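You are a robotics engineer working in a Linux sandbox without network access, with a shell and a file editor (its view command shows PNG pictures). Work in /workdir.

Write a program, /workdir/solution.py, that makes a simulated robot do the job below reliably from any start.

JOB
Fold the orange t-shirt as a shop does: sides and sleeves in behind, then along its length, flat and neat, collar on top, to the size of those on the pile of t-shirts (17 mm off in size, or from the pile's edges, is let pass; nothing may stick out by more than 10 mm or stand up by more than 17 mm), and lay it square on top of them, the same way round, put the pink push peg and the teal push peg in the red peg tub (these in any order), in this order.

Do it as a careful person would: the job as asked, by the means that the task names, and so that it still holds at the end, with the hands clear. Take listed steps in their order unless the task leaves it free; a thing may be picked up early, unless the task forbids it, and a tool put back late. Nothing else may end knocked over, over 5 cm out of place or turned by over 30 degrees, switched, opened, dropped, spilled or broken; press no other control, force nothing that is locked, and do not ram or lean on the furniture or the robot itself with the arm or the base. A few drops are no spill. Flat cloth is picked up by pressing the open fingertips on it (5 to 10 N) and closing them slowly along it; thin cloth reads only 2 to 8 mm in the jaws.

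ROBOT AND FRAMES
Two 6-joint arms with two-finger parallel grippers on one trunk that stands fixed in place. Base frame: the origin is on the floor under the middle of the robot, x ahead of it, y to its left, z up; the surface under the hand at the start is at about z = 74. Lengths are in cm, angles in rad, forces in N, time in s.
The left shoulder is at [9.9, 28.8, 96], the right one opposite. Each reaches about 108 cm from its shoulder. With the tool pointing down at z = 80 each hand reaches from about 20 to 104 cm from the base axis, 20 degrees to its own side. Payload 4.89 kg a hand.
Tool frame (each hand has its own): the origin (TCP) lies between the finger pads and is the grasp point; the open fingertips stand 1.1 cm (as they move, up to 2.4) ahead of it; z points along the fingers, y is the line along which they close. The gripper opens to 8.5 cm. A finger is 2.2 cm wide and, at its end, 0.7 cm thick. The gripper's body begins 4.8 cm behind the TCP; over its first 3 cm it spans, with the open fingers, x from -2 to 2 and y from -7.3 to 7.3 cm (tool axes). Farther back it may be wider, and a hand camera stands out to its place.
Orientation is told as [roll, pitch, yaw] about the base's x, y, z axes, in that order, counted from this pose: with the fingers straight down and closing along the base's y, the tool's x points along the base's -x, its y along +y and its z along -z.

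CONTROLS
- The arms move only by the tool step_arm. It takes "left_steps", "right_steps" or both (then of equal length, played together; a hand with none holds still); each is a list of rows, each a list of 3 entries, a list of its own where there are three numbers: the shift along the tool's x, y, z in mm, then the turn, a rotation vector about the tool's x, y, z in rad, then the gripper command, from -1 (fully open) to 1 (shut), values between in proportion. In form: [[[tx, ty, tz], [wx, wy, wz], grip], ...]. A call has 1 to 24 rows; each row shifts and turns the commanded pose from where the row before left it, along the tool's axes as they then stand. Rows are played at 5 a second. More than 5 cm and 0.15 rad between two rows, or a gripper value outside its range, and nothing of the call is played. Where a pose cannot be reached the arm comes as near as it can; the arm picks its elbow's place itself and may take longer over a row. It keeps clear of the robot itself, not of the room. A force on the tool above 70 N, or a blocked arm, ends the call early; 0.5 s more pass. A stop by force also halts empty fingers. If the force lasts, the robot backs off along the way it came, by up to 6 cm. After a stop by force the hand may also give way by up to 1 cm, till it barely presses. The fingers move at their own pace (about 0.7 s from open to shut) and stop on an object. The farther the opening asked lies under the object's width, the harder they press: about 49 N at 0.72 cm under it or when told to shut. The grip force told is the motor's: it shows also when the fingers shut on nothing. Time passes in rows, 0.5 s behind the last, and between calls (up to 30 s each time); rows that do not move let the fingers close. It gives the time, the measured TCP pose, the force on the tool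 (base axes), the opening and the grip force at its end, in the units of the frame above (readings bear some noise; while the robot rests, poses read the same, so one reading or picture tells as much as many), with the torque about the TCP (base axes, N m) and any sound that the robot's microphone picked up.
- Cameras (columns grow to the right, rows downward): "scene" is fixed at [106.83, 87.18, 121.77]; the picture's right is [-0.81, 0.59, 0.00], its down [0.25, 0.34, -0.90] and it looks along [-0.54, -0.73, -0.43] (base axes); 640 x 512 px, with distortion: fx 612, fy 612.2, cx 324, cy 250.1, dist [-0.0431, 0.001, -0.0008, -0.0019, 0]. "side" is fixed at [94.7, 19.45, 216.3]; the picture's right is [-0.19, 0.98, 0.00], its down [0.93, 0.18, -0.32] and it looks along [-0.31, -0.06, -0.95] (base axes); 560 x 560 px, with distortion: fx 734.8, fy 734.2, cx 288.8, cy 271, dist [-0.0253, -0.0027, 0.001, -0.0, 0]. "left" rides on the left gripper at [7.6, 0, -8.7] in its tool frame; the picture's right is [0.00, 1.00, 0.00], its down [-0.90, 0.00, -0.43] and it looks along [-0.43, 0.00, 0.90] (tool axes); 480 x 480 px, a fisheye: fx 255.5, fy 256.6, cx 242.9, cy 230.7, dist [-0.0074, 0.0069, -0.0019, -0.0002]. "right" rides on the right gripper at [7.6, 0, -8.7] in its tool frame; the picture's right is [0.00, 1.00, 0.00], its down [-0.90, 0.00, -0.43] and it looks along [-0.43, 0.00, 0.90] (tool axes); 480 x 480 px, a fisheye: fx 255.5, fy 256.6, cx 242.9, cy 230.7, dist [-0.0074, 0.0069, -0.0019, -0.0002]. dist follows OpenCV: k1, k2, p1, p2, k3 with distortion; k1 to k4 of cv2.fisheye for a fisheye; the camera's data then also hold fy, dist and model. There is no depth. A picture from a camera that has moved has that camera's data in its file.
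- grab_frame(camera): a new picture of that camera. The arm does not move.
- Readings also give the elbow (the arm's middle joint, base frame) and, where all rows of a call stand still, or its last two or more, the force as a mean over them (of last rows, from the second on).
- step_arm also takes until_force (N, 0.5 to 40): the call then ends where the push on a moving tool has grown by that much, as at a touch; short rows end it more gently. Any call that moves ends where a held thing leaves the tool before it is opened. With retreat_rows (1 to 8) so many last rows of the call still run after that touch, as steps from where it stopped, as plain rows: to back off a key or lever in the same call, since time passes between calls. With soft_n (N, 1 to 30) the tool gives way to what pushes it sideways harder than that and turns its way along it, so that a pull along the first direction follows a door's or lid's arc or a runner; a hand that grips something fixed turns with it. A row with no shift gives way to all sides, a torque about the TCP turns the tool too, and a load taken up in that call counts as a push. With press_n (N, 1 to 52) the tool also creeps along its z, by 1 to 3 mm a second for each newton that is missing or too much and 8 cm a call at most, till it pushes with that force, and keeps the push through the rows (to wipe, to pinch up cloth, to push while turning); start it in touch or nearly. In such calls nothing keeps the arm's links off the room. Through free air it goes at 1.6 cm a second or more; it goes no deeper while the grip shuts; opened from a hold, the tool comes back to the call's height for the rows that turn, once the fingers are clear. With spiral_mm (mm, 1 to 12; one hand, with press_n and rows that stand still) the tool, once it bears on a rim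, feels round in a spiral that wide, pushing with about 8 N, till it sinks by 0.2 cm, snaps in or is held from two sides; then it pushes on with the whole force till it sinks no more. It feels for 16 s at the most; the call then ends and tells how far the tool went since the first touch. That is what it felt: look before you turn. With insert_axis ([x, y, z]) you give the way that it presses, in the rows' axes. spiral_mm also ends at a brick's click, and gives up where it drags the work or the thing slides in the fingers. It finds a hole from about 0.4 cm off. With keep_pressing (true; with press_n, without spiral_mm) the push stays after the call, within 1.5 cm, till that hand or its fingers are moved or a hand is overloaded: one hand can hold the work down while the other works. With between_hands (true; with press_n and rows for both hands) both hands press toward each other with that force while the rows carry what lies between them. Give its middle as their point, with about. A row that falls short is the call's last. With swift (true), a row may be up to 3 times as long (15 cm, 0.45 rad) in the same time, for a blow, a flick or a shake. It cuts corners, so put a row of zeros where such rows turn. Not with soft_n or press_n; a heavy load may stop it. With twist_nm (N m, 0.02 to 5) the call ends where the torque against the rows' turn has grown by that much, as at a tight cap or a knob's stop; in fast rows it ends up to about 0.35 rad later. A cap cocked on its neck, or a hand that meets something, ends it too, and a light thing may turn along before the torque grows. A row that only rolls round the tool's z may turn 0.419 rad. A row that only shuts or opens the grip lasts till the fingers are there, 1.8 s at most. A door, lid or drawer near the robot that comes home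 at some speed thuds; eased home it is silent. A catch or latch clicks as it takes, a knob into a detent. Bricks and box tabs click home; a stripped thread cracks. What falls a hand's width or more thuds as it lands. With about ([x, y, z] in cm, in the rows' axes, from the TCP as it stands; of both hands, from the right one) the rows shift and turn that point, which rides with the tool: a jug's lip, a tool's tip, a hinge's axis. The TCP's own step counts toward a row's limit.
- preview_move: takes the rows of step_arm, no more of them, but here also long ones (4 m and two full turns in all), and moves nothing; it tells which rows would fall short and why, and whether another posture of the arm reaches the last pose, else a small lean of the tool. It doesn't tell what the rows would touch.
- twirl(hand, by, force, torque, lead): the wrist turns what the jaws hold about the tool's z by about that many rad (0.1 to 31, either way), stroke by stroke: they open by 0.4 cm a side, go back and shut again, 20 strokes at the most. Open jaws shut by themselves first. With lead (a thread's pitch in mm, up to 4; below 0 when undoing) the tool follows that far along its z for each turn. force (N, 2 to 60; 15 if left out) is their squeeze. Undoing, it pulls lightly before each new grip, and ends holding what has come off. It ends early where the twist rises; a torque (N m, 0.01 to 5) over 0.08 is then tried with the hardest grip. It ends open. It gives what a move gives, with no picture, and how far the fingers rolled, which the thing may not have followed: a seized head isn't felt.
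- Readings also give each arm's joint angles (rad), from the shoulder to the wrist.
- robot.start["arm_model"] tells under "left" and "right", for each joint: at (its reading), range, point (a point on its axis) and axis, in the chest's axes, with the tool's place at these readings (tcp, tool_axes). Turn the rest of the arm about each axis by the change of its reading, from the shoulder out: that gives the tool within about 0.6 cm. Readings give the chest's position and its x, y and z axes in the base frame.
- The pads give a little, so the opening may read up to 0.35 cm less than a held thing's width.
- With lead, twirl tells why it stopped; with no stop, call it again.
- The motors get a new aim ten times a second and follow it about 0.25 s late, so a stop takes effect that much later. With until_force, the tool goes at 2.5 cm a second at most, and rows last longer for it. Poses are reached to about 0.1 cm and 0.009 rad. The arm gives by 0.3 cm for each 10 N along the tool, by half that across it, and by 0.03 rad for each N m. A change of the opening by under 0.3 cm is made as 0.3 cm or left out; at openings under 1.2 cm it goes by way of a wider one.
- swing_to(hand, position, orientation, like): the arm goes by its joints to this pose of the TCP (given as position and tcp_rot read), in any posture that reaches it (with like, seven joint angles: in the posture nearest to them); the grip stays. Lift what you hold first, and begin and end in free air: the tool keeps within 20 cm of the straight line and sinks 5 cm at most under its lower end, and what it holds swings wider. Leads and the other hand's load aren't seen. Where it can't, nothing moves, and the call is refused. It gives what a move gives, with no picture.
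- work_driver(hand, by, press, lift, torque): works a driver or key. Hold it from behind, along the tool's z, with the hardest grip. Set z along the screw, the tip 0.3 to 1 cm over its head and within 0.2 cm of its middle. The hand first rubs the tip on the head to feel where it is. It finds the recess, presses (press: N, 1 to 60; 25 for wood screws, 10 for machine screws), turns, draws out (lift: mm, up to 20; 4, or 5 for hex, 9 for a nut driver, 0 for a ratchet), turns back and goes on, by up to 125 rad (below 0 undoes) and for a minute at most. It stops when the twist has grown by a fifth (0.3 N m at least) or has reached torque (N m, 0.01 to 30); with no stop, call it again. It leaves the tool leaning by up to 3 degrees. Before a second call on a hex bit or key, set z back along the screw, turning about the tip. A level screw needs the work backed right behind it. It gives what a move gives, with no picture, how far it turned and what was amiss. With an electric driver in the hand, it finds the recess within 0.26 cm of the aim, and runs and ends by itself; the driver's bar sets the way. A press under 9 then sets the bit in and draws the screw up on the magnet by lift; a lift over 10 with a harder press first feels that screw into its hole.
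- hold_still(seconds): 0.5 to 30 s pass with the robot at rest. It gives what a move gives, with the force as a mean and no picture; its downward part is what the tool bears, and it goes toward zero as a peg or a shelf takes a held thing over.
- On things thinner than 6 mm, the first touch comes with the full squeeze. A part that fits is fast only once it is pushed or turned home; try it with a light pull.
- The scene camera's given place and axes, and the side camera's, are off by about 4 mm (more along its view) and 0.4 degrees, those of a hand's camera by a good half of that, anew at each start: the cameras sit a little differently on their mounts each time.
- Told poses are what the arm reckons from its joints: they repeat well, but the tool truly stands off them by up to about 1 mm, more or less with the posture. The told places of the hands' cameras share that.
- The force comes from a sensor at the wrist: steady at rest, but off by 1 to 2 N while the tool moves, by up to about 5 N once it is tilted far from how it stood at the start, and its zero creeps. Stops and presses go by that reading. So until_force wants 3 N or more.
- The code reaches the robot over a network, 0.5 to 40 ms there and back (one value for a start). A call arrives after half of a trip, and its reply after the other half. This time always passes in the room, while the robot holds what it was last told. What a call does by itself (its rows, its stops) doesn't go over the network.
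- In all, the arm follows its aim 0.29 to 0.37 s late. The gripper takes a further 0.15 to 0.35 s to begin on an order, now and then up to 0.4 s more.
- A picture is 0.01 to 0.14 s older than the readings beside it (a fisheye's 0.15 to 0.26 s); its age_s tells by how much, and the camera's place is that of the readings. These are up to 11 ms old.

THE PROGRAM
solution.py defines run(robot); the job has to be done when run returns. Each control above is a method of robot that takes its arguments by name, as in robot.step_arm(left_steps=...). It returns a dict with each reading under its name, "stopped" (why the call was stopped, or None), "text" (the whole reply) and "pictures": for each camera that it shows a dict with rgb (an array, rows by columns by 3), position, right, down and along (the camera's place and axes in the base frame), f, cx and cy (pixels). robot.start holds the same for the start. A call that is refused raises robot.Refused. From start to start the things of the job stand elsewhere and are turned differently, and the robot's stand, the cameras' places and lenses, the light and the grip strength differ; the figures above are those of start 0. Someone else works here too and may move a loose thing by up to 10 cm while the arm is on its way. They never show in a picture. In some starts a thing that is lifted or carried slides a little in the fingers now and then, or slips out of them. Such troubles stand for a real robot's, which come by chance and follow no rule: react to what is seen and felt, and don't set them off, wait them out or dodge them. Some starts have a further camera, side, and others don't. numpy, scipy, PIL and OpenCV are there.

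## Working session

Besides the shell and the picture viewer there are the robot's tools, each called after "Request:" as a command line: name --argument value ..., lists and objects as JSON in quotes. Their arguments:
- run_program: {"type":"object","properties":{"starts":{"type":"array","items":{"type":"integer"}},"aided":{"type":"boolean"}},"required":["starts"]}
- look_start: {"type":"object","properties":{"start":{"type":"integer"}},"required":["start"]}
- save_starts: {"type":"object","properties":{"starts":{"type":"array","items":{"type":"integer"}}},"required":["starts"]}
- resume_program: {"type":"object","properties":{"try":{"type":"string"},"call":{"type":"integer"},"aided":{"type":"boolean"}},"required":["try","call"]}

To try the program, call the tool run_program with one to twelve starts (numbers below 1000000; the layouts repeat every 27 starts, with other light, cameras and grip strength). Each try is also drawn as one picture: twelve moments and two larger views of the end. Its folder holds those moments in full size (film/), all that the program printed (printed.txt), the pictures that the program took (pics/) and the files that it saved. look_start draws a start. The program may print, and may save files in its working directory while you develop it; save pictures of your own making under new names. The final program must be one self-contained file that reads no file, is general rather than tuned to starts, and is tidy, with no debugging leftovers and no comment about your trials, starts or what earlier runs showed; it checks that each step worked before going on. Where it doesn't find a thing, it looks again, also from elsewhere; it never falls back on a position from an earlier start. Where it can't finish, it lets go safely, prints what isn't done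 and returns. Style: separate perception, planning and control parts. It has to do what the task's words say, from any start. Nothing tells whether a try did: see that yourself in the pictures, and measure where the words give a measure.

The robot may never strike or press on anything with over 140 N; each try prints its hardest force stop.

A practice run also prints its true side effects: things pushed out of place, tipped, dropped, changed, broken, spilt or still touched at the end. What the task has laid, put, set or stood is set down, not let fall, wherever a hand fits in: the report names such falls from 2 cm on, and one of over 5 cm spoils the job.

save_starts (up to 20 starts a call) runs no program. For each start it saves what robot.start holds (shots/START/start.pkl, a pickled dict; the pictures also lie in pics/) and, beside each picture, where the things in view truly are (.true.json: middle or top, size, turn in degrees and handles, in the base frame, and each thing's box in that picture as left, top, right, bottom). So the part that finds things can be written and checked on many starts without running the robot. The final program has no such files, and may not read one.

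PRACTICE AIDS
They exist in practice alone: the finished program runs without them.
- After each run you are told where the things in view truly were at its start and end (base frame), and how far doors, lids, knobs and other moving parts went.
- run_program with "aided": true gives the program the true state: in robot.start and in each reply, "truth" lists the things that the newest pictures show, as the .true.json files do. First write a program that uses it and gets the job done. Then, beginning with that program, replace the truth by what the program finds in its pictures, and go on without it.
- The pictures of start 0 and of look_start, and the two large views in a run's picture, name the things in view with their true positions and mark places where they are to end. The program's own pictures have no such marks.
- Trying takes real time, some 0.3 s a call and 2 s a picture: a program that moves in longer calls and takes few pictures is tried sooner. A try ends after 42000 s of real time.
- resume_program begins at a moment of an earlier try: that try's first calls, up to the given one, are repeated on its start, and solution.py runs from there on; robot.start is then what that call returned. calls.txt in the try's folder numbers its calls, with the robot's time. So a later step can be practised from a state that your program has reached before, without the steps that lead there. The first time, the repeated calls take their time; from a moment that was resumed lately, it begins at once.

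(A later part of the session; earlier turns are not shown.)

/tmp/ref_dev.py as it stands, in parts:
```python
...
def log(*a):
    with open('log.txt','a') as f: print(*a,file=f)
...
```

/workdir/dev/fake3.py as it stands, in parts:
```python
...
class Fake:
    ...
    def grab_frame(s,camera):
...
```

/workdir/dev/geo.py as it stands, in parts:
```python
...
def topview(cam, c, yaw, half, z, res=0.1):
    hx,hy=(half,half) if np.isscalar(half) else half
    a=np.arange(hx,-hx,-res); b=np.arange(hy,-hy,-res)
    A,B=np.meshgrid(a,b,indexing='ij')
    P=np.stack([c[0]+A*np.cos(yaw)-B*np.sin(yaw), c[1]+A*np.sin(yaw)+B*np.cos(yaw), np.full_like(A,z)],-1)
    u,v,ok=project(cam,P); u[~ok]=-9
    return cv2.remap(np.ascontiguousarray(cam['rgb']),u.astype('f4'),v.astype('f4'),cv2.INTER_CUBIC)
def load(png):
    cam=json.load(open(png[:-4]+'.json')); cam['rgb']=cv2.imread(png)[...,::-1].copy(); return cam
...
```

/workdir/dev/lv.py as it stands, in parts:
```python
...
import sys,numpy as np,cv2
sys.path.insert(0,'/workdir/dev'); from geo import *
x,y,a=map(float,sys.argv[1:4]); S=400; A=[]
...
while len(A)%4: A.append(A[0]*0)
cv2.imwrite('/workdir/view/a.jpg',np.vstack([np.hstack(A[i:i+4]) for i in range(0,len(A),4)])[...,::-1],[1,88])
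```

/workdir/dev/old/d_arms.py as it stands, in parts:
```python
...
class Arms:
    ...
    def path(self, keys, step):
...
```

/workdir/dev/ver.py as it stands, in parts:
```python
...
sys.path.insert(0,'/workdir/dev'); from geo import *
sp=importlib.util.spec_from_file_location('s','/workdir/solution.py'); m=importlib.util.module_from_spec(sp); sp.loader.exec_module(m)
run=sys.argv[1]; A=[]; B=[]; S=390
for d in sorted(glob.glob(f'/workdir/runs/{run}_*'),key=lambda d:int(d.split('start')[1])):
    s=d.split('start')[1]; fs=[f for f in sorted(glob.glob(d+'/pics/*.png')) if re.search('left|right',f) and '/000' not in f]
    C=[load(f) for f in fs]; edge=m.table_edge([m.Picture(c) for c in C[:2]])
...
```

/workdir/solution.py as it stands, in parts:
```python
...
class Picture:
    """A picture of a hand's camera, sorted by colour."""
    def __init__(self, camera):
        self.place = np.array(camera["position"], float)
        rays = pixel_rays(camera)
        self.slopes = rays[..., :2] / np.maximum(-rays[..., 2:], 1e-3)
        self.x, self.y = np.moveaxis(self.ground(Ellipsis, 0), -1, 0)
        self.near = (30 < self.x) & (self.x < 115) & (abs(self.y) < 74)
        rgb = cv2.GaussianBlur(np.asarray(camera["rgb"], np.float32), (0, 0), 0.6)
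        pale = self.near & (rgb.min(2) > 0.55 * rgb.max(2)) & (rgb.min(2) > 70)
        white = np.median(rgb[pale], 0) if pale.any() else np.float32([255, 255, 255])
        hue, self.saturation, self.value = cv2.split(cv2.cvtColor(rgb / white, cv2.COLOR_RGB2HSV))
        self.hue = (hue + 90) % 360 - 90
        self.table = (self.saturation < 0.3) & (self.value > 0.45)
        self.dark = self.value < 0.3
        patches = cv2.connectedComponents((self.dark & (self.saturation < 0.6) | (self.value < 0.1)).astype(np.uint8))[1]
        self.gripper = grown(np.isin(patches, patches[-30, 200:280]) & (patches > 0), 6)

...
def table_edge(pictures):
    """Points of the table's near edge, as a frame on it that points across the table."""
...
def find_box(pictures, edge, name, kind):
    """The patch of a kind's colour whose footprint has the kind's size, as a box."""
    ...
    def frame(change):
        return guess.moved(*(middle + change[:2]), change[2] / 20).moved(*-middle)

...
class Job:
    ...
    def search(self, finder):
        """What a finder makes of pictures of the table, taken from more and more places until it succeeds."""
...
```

View /workdir/runs/027_start1070/film.png

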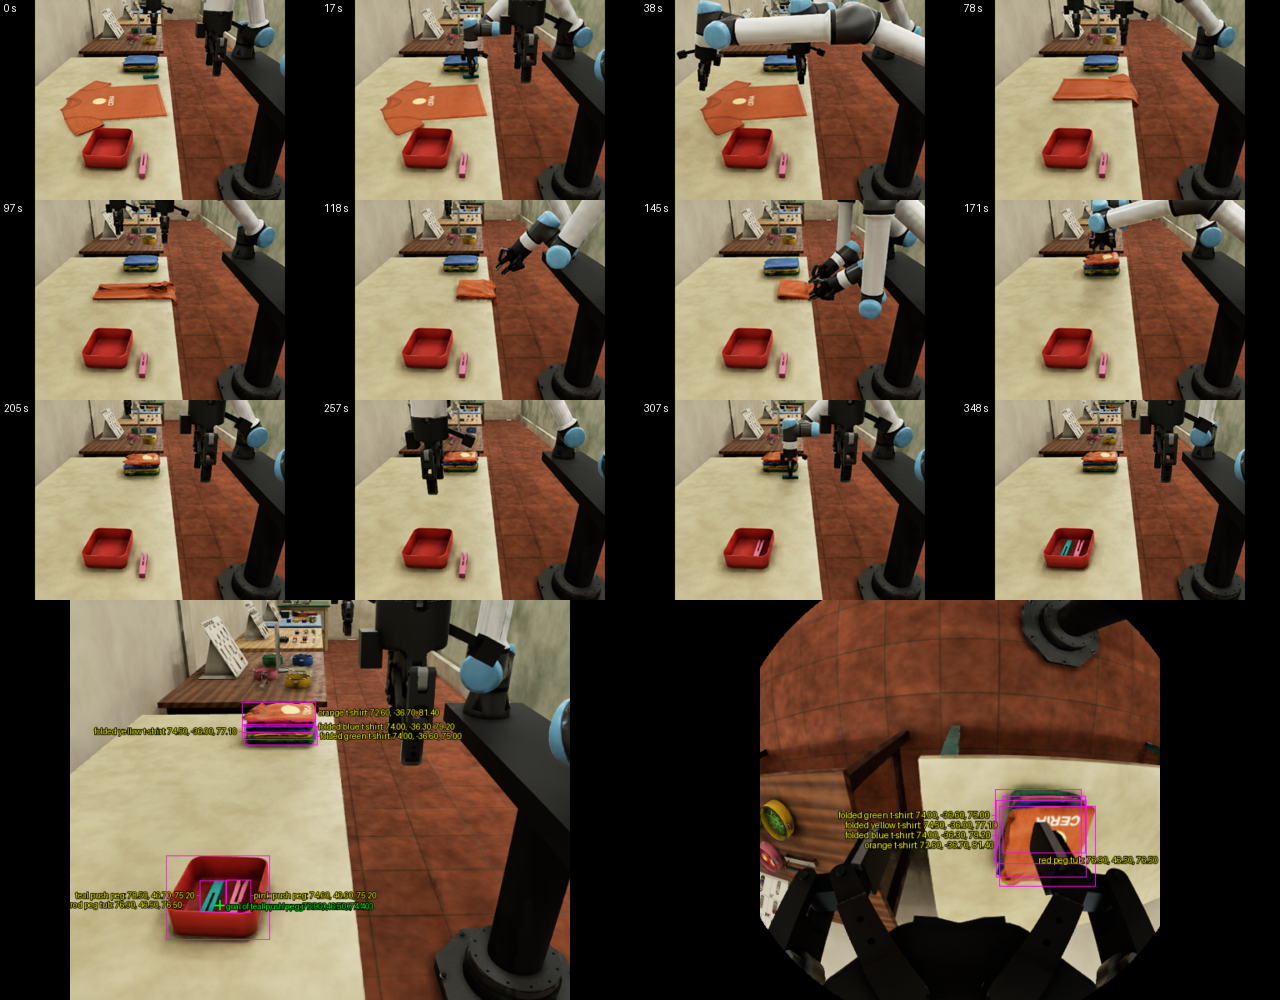

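```bash
cd /workdir; cat > dev/hs.py <<'E'
# hs.py run : end state from the last pictures: outline against the true pile, and heights by plane sweep
import sys,glob,re,numpy as np,cv2,importlib.util,itertools
sys.path.insert(0,'/workdir/dev'); from geo import *
sp=importlib.util.spec_from_file_location('s','/workdir/solution.py'); m=importlib.util.module_from_spec(sp); sp.loader.exec_module(m)
run=sys.argv[1]; A=[]; res=.125; H=14
for d in sorted(glob.glob(f'/workdir/runs/{run}_*'),key=lambda d:int(d.split('start')[1])):
    s=d.split('start')[1]; fs=[f for f in sorted(glob.glob(d+'/pics/*.png')) if re.search('left|right',f) and '/000' not in f]
    C=[load(f) for f in fs]; edge=m.table_edge([m.Picture(c) for c in C[:2]])
    box=None
    for c in C[::-1]:
        try: b=m.find_box([m.Picture(c)],edge,'pile',m.TOPPED_PILE)
        except m.Trouble: continue
        if np.linalg.norm(np.array(c['position'][:2])-b.frame.o[:2])<12: box=b; ref=c; break
    if box is None: print(s,'no view'); continue
    F=box.frame; om=lambda im:(im[...,0]>1.5*im[...,1].astype(float))&(im[...,0]>60)
    k=[i for i,c in enumerate(C) if c is ref][0]
    base=topview(ref,F.o,F.yaw,H,81.6,res); M=cv2.morphologyEx(om(base).astype('u1'),cv2.MORPH_CLOSE,np.ones((45,45),'u1'))
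    n=base.shape[0]; yy,xx=np.indices((n,n)); M=(M>0)&(abs(yy-n/2)*res<12.5)&(abs(xx-n/2)*res<10.5); Mi=cv2.erode(M.astype('u1'),np.ones((5,5),'u1'))>0
    views=[]
    for i in range(k,len(C)):
        c=C[i]; dv=np.array(c['position'])-(*F.o[:2],81.6)
        if np.linalg.norm(dv)<62 and (c is ref or np.linalg.norm(np.array(c['position'][:2])-ref['position'][:2])>8) and all(np.linalg.norm(np.array(c['position'])-v['position'])>4 for v in views):
            t=topview(c,F.o,F.yaw,H,81.6,res); f=(om(t)&om(base)&M).sum()/(om(base)&M).sum()
            if f>.8: views.append(c)
    print(s,len(views),[np.round(np.array(v['position'])-(*F.o[:2],81.6)).tolist() for v in views],flush=True)
    if len(views)<2: continue
    Z=np.arange(79.6,85.6,.15); S=[]
    G=lambda a,sg:cv2.GaussianBlur(a,(0,0),sg)
    for z in Z:
        T=[np.log(topview(v,F.o,F.yaw,H,z,res).astype('f4')+8).mean(2) for v in views]; T=[G(t,1.5)-G(t,7) for t in T]
        S.append(np.mean([G(T[0]*t,8)/np.sqrt(G(T[0]**2,8)*G(t**2,8)+1e-10) for t in T[1:]],0))
    S=np.array(S); h=Z[S.argmax(0)]-80.2; ok=(S.max(0)>.75)&Mi
    print('   cover %.2f heights median %.1f p95 %.1f p99.5 %.1f'%(ok.sum()/Mi.sum(),*np.percentile(h[ok],[50,95,99.5])) if ok.any() else '   none')
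    col=cv2.applyColorMap(np.uint8(np.clip(h/5,0,1)*255),cv2.COLORMAP_JET)*ok[...,None]; t=np.hstack([base[...,::-1],col]).copy(); cv2.putText(t,s,(3,14),0,.5,(0,0,255),1); A.append(t)
while len(A)%3: A.append(A[0]*0)
cv2.imwrite('/workdir/view/a.jpg',np.vstack([np.hstack(A[i:i+3]) for i in range(0,len(A),3)]),[1,90])
E
(timeout 280 python3 dev/hs.py 023; cp view/a.jpg view/b.jpg; for d in runs/023_*; do echo $d $(grep '^#' $d/log.txt | tail -1 | grep -o 'top [0-9.]*'); done; timeout 280 python3 dev/hs.py 027) 2>&1 | cut -c1-200
```

```text
40 1 [[-1.0, -0.0, 39.0]]
47 2 [[-2.0, -0.0, 36.0], [-17.0, -18.0, 28.0]]
   cover 0.45 heights median 2.1 p95 2.7 p99.5 2.9
51 2 [[-5.0, 1.0, 37.0], [-30.0, -2.0, 28.0]]
   cover 0.51 heights median 1.8 p95 2.3 p99.5 2.4
56 1 [[-2.0, -0.0, 39.0]]
60 2 [[-1.0, -0.0, 39.0], [-20.0, -4.0, 28.0]]
   cover 0.54 heights median 2.3 p95 2.6 p99.5 4.2
61 1 [[-1.0, -0.0, 39.0]]
62 2 [[-3.0, 0.0, 37.0], [-26.0, 5.0, 28.0]]
   cover 0.36 heights median 2.0 p95 2.3 p99.5 2.4
68 1 [[-1.0, -0.0, 39.0]]
69 2 [[-2.0, -1.0, 39.0], [2.0, 30.0, 28.0]]
   cover 0.36 heights median 2.6 p95 2.9 p99.5 4.5
73 2 [[-1.0, -0.0, 39.0], [-6.0, 32.0, 28.0]]
   cover 0.37 heights median 2.0 p95 2.6 p99.5 4.2
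77 1 [[-1.0, 0.0, 39.0]]
113 2 [[-2.0, -0.0, 36.0], [-3.0, 23.0, 28.0]]
   cover 0.49 heights median 2.4 p95 3.0 p99.5 3.0
runs/023_start113 top 2.8
runs/023_start40 top 3.2
runs/023_start47 top 3.3
runs/023_start51 top 3.0
runs/023_start56 top 2.7
runs/023_start60 top 2.8
runs/023_start61 top 3.2
runs/023_start62 top 2.9
runs/023_start68 top 2.6
runs/023_start69 top 3.1
runs/023_start73 top 2.7
runs/023_start77 top 3.1
1055 1 [[-1.0, -1.0, 39.0]]
1057 2 [[-1.0, -1.0, 39.0], [-21.0, 5.0, 28.0]]
   cover 0.55 heights median 2.1 p95 3.0 p99.5 5.3
1058 2 [[-2.0, -0.0, 35.0], [-2.0, 23.0, 28.0]]
   cover 0.54 heights median 2.1 p95 2.7 p99.5 2.7
1061 2 [[-4.0, 0.0, 37.0], [-26.0, 5.0, 28.0]]
   cover 0.51 heights median 1.8 p95 2.4 p99.5 5.1
1066 1 [[-1.0, -1.0, 39.0]]
1068 1 [[-2.0, -1.0, 39.0]]
1069 1 [[-1.0, 1.0, 39.0]]
1070 3 [[-2.0, 0.0, 39.0], [-8.0, -17.0, 28.0], [-9.0, 19.0, 28.0]]
   cover 0.45 heights median 2.4 p95 3.3 p99.5 3.3
1072 2 [[-1.0, -0.0, 39.0], [-26.0, -4.0, 28.0]]
   cover 0.47 heights median 1.5 p95 2.1 p99.5 2.3
1076 2 [[-1.0, -0.0, 39.0], [-5.0, 29.0, 28.0]]
   cover 0.49 heights median 1.2 p95 1.5 p99.5 1.5
1078 2 [[-1.0, -0.0, 39.0], [-22.0, 5.0, 28.0]]
   cover 0.49 heights median 2.6 p95 3.0 p99.5 4.2
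1079 2 [[-1.0, -1.0, 39.0], [-20.0, 33.0, 28.0]]
   cover 0.31 heights median 1.5 p95 2.0 p99.5 2.1
```

View /workdir/view/a.jpg

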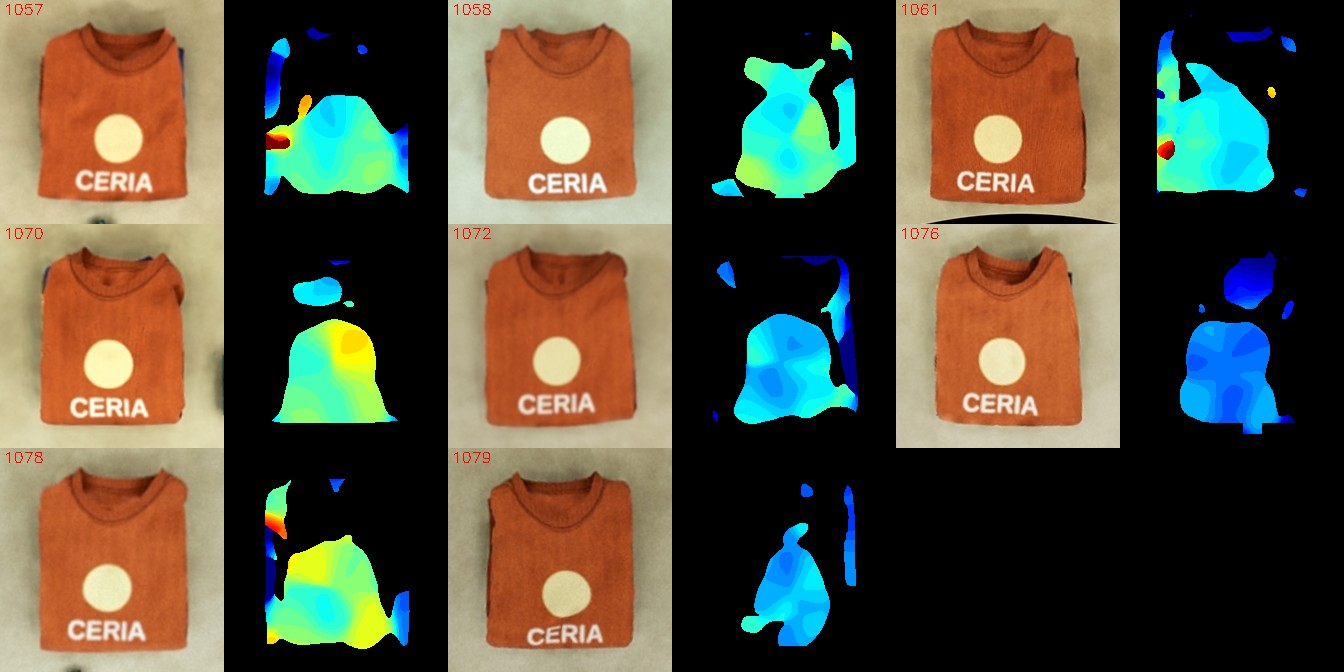

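```bash
cd /workdir; python3 - <<'E'
import glob,cv2,numpy as np
A=[]
for d in sorted(glob.glob('runs/027_*')):
    im=cv2.imread(sorted(glob.glob(d+'/film/*'))[-1]); f0=cv2.imread(sorted(glob.glob(d+'/film/*'))[0])
    h=cv2.cvtColor(f0,cv2.COLOR_BGR2HSV); b=((h[...,0]>100)&(h[...,0]<122)&(h[...,1]>130)&(h[...,2]>70)).astype('u1')
    h=cv2.cvtColor(im,cv2.COLOR_BGR2HSV); o=((h[...,0]>4)&(h[...,0]<16)&(h[...,1]>130)&(h[...,2]>130)).astype('u1')
    n,l,st,c=cv2.connectedComponentsWithStats(b); sc=[0]+[min(st[i,4],1500)*o[max(0,int(c[i,1])-25):int(c[i,1])+10,max(0,int(c[i,0])-35):int(c[i,0])+35].mean() for i in range(1,n)]; i=int(np.argmax(sc))
    k=390/(1.5*st[i,2]); t=cv2.warpAffine(im,np.array([[k,0,195-k*c[i,0]],[0,k,150-k*c[i,1]]]),(390,280),flags=cv2.INTER_CUBIC); cv2.putText(t,d[-4:],(3,14),0,.5,(0,0,255),1); A.append(t)
cv2.imwrite('view/c.jpg',np.vstack([np.hstack(A[i:i+4]) for i in range(0,12,4)]),[1,90])
E
```

```text
(no output)
```

View /workdir/view/c.jpg

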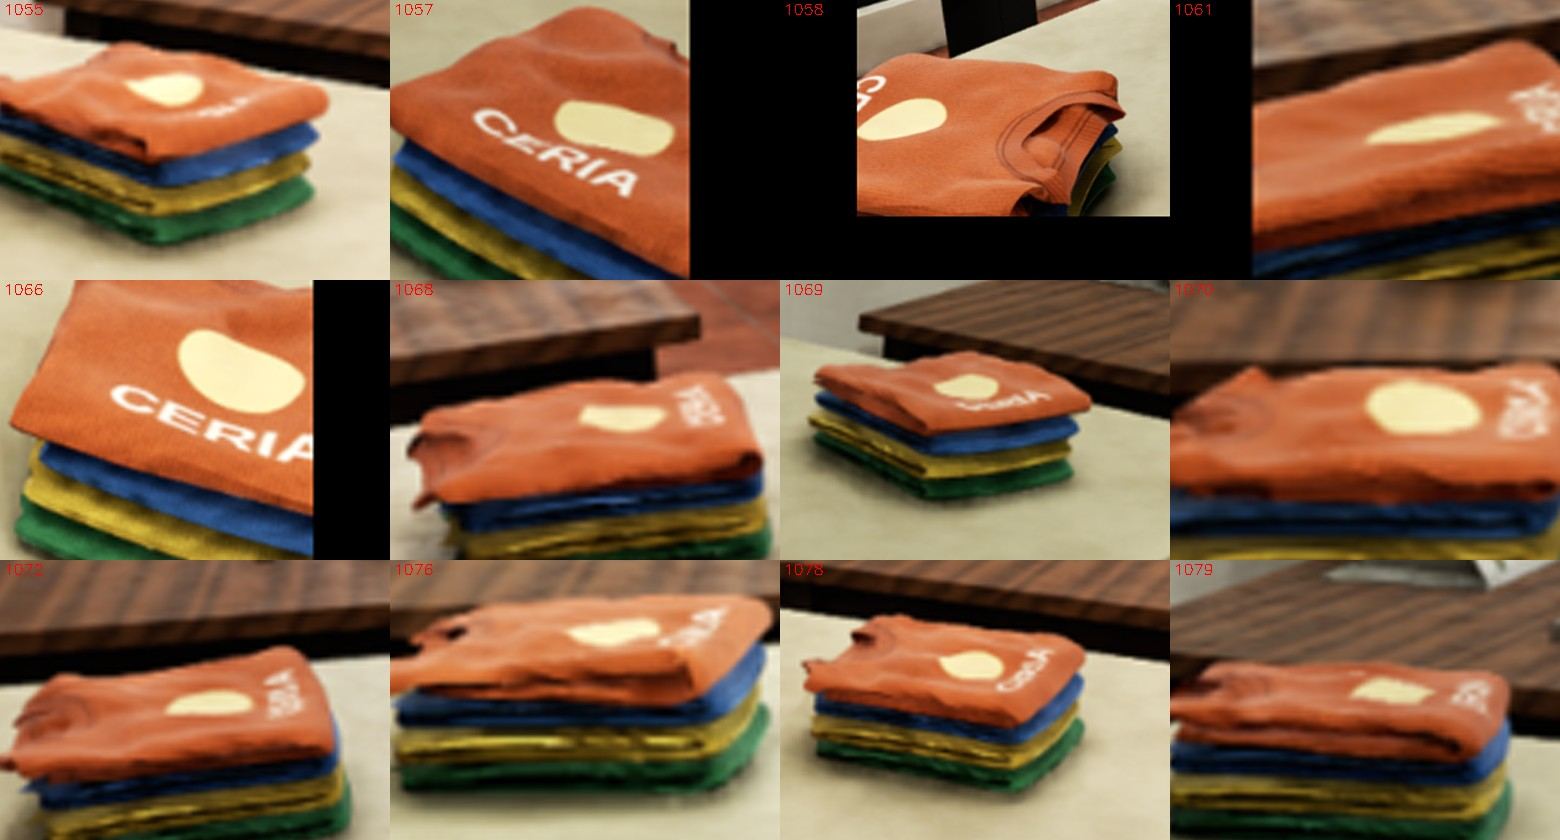

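```bash
cd /workdir; tail -1 runs/027_start1070/calls.txt; cat > solution.py <<'E'
def run(robot):
    for c in ("scene", "right"):
        tr = robot.grab_frame(camera=c).get("truth") or []
        for t in (tr["things"] if isinstance(tr, dict) else tr):
            if "t-shirt" in t["name"]:
                print(c, t)
E
```

```text
171 348.4 s step_arm
```

Request:
resume_program --try "027_start1070" --call 171 --aided true

```text
start 1070: the program ran to its end; ended at 348 s after 2 calls; force stops 0; side effects: none; picture: runs/028_start1070/film.png
truly, at the start (base frame, cm): orange t-shirt middle [83.6, 10.1, 74.2], its own corners (two of the hem, then the upper outer ends) [[58.6, 23.8, 74.2], [62.7, -9.3, 74.2], [98.1, -13.6, 74.3], [91.9, 36.5, 74.3]], the middle of its top edge [103.7, 12.5, 74.2], 100% lying open; pink push peg middle [66.5, 52.4, 74.8], turned -91.0 degrees; red peg tub top [77.3, 46.5, 74.4], turned -94.0 degrees; teal push peg middle [66.5, -18.8, 74.8], turned 10.0 degrees; folded blue t-shirt middle [73.8, -36.4, 79.2], turned -92.0 degrees; folded yellow t-shirt middle [74.4, -36.0, 77.1], turned -91.0 degrees; folded green t-shirt middle [73.8, -36.8, 75.0], turned -94.0 degrees; red peg tub middle [77.3, 46.5, 76.5], turned -94.0 degrees
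truly, at the end (base frame, cm): orange t-shirt middle [72.6, -36.7, 81.4], its own corners (two of the hem, then the upper outer ends) [[81.4, -35.3, 80.9], [80.5, -37.7, 81.5], [75.6, -34.4, 81.6], [75.4, -42.7, 82.6]], the middle of its top edge [83.7, -38.0, 80.4], 26% lying open; pink push peg middle [74.6, 46.6, 75.2], turned -94.0 degrees; red peg tub top [76.9, 46.5, 74.4], turned -94.0 degrees; teal push peg middle [78.5, 46.7, 75.2], turned 86.0 degrees; folded blue t-shirt middle [74.0, -36.3, 79.2], turned -93.0 degrees; red peg tub middle [76.9, 46.5, 76.5], turned -94.0 degrees; folded yellow t-shirt middle [74.5, -36.0, 77.1], turned -92.0 degrees; folded green t-shirt middle [74.0, -36.6, 75.0], turned -94.0 degrees
scene {'name': 'orange t-shirt', 'centre': [72.6, -36.7, 81.4], 'corners': [[83.4, -29.6, 81.1], [63.4, -27.5, 81.3], [63.8, -45.4, 81.0], [84.8, -43.2, 80.2]], 'top_z': 83.6, 'own_corners': [[81.4, -35.3, 80.9], [80.5, -37.7, 81.5], [75.6, -34.4, 81.6], [75.4, -42.7, 82.6]], 'lies_open': 0.26, 'neck': [83.7, -38.0, 80.4]}
scene {'name': 'folded blue t-shirt', 'centre': [74.0, -36.3, 79.2], 'size': [18.9, 22.9, 2.1], 'yaw': -93.0, 'tilt': 0, 'foot_top_z': [78.2, 80.2]}
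scene {'name': 'folded yellow t-shirt', 'centre': [74.5, -36.0, 77.1], 'size': [18.9, 22.9, 2.1], 'yaw': -92.0, 'tilt': 0, 'foot_top_z': [75.8, 78.3]}
scene {'name': 'folded green t-shirt', 'centre': [74.0, -36.6, 75.0], 'size': [18.9, 22.9, 2.1], 'yaw': -94.0, 'tilt': 0, 'foot_top_z': [73.8, 76.2]}
right {'name': 'orange t-shirt', 'centre': [72.6, -36.7, 81.4], 'corners': [[83.4, -29.6, 81.1], [63.4, -27.5, 81.3], [63.8, -45.4, 81.0], [84.8, -43.2, 80.2]], 'top_z': 83.6, 'own_corners': [[81.4, -35.3, 80.9], [80.5, -37.7, 81.5], [75.6, -34.4, 81.6], [75.4, -42.7, 82.6]], 'lies_open': 0.26, 'neck': [83.7, -38.0, 80.4]}
right {'name': 'folded blue t-shirt', 'centre': [74.0, -36.3, 79.2], 'size': [18.9, 22.9, 2.1], 'yaw': -93.0, 'tilt': 0, 'foot_top_z': [78.2, 80.2]}
right {'name': 'folded yellow t-shirt', 'centre': [74.5, -36.0, 77.1], 'size': [18.9, 22.9, 2.1], 'yaw': -92.0, 'tilt': 0, 'foot_top_z': [75.8, 78.3]}
right {'name': 'folded green t-shirt', 'centre': [74.0, -36.6, 75.0], 'size': [18.9, 22.9, 2.1], 'yaw': -94.0, 'tilt': 0, 'foot_top_z': [73.8, 76.2]}
```

```bash
cd /workdir; cp dev/old/final_b.py solution.py; cmp solution.py runs/027_start1070/solution.py && echo "final program restored"; cat $(ls -d runs/*_start1070 | tail -1)/printed.txt | cut -c1-900
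```

```text
final program restored
scene {'name': 'orange t-shirt', 'centre': [72.6, -36.7, 81.4], 'corners': [[83.4, -29.6, 81.1], [63.4, -27.5, 81.3], [63.8, -45.4, 81.0], [84.8, -43.2, 80.2]], 'top_z': 83.6, 'own_corners': [[81.4, -35.3, 80.9], [80.5, -37.7, 81.5], [75.6, -34.4, 81.6], [75.4, -42.7, 82.6]], 'lies_open': 0.26, 'neck': [83.7, -38.0, 80.4]}
scene {'name': 'folded blue t-shirt', 'centre': [74.0, -36.3, 79.2], 'size': [18.9, 22.9, 2.1], 'yaw': -93.0, 'tilt': 0, 'foot_top_z': [78.2, 80.2]}
scene {'name': 'folded yellow t-shirt', 'centre': [74.5, -36.0, 77.1], 'size': [18.9, 22.9, 2.1], 'yaw': -92.0, 'tilt': 0, 'foot_top_z': [75.8, 78.3]}
scene {'name': 'folded green t-shirt', 'centre': [74.0, -36.6, 75.0], 'size': [18.9, 22.9, 2.1], 'yaw': -94.0, 'tilt': 0, 'foot_top_z': [73.8, 76.2]}
right {'name': 'orange t-shirt', 'centre': [72.6, -36.7, 81.4], 'corners': [[83.4, -29.6, 81.1], [63.4, -27.5, 81.3], [63.8, -45.4, 81.0], [84.8, -43.2, 80.2]], 'top_z': 83.6, 'own_corners': [[81.4, -35.3, 80.9], [80.5, -37.7, 81.5], [75.6, -34.4, 81.6], [75.4, -42.7, 82.6]], 'lies_open': 0.26, 'neck': [83.7, -38.0, 80.4]}
right {'name': 'folded blue t-shirt', 'centre': [74.0, -36.3, 79.2], 'size': [18.9, 22.9, 2.1], 'yaw': -93.0, 'tilt': 0, 'foot_top_z': [78.2, 80.2]}
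right {'name': 'folded yellow t-shirt', 'centre': [74.5, -36.0, 77.1], 'size': [18.9, 22.9, 2.1], 'yaw': -92.0, 'tilt': 0, 'foot_top_z': [75.8, 78.3]}
right {'name': 'folded green t-shirt', 'centre': [74.0, -36.6, 75.0], 'size': [18.9, 22.9, 2.1], 'yaw': -94.0, 'tilt': 0, 'foot_top_z': [73.8, 76.2]}
```

```bash
cd /workdir; cmp solution.py runs/027_start1079/solution.py && python3 -m py_compile solution.py && echo "solution.py = the tested program"; grep -nE "open\(|imwrite|pickle|truth|import os" solution.py; python3 dev/ver.py 027 >/dev/null
python3 - <<'E'
import glob
for d in sorted(glob.glob('runs/027_*')):
    L=[l.split() for l in open(d+'/calls.txt')]; s=''.join('m' if l[3]=='step_arm' else '.' for l in L)
    print(d[-4:],' '.join(str(len(x)) for x in s.split('.') if x))
E
```

```text
solution.py = the tested program
1055 1 1 2 11 9 9 1 2 7 1 3 1 1 6 19 5 6 7 1 1 3 1 1 2 3 4 1 1 2 3 4 1
1057 1 1 2 11 9 9 1 4 1 1 9 19 5 7 7 1 1 4 1 1 2 3 4 1 1 2 4 4 1
1058 1 1 2 11 9 9 1 1 6 19 5 7 1 1 2 3 4 1 1 2 3 4 1
1061 1 1 1 2 7 1 11 9 9 1 3 1 1 6 19 5 1 1 3 1 3 1 1 2 3 4 1 1 2 4 4 1
1066 1 1 2 11 9 9 1 2 7 1 3 1 1 6 19 5 1 1 3 1 1 2 3 4 1 1 2 3 4 1
1068 1 1 1 2 7 2 11 9 9 1 3 1 1 9 19 5 6 1 1 3 1 1 2 3 4 1 1 2 4 4 1
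1069 1 1 1 2 7 1 11 9 9 1 3 1 1 6 19 5 1 1 3 1 1 2 3 4 1 1 1 2 7 1 1 2 4 4 1
1070 1 1 1 2 7 1 11 9 9 1 3 1 1 6 19 5 6 1 1 3 1 1 2 3 4 1 1 1 2 7 1 1 2 4 4 1
1072 1 1 2 11 9 9 1 3 1 1 6 19 5 1 1 3 1 1 2 3 4 1 1 2 4 4 1
1076 1 1 1 2 7 1 11 9 9 1 2 7 1 3 1 1 6 19 5 1 1 3 1 1 2 3 4 1 1 2 3 4 1
1078 1 1 2 11 9 9 1 3 1 1 6 19 5 7 1 1 3 1 1 2 3 4 1 1 2 4 4 1
1079 1 1 1 2 7 1 11 9 9 1 2 7 1 3 1 1 6 19 5 6 1 1 3 1 1 2 3 4 1 1 2 3 4 1
```

View /workdir/view/b.jpg

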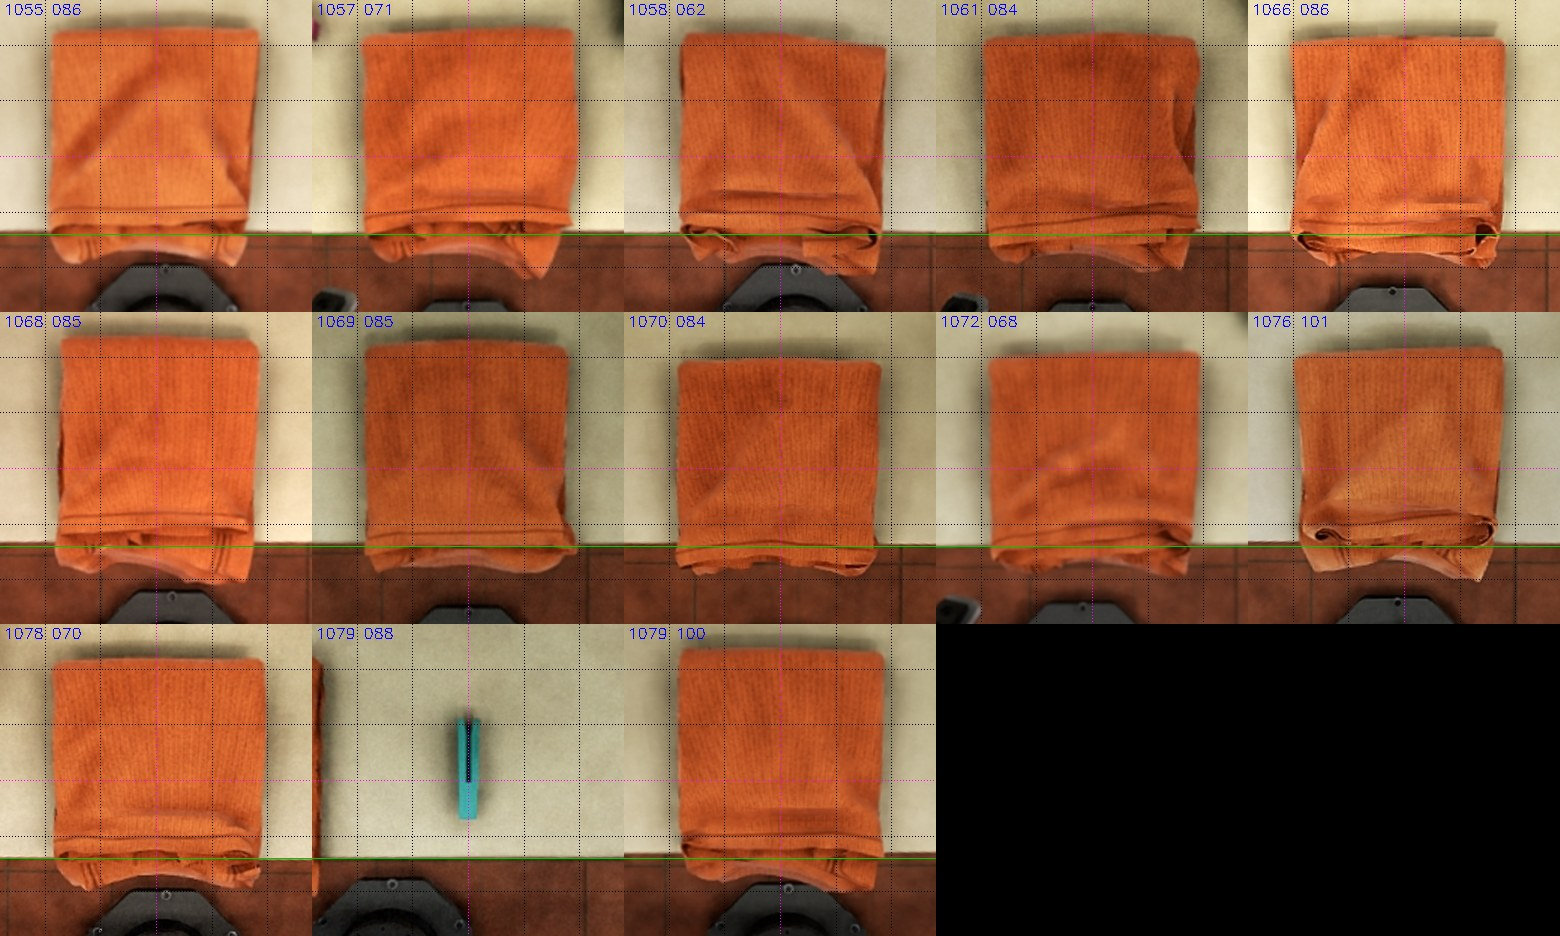

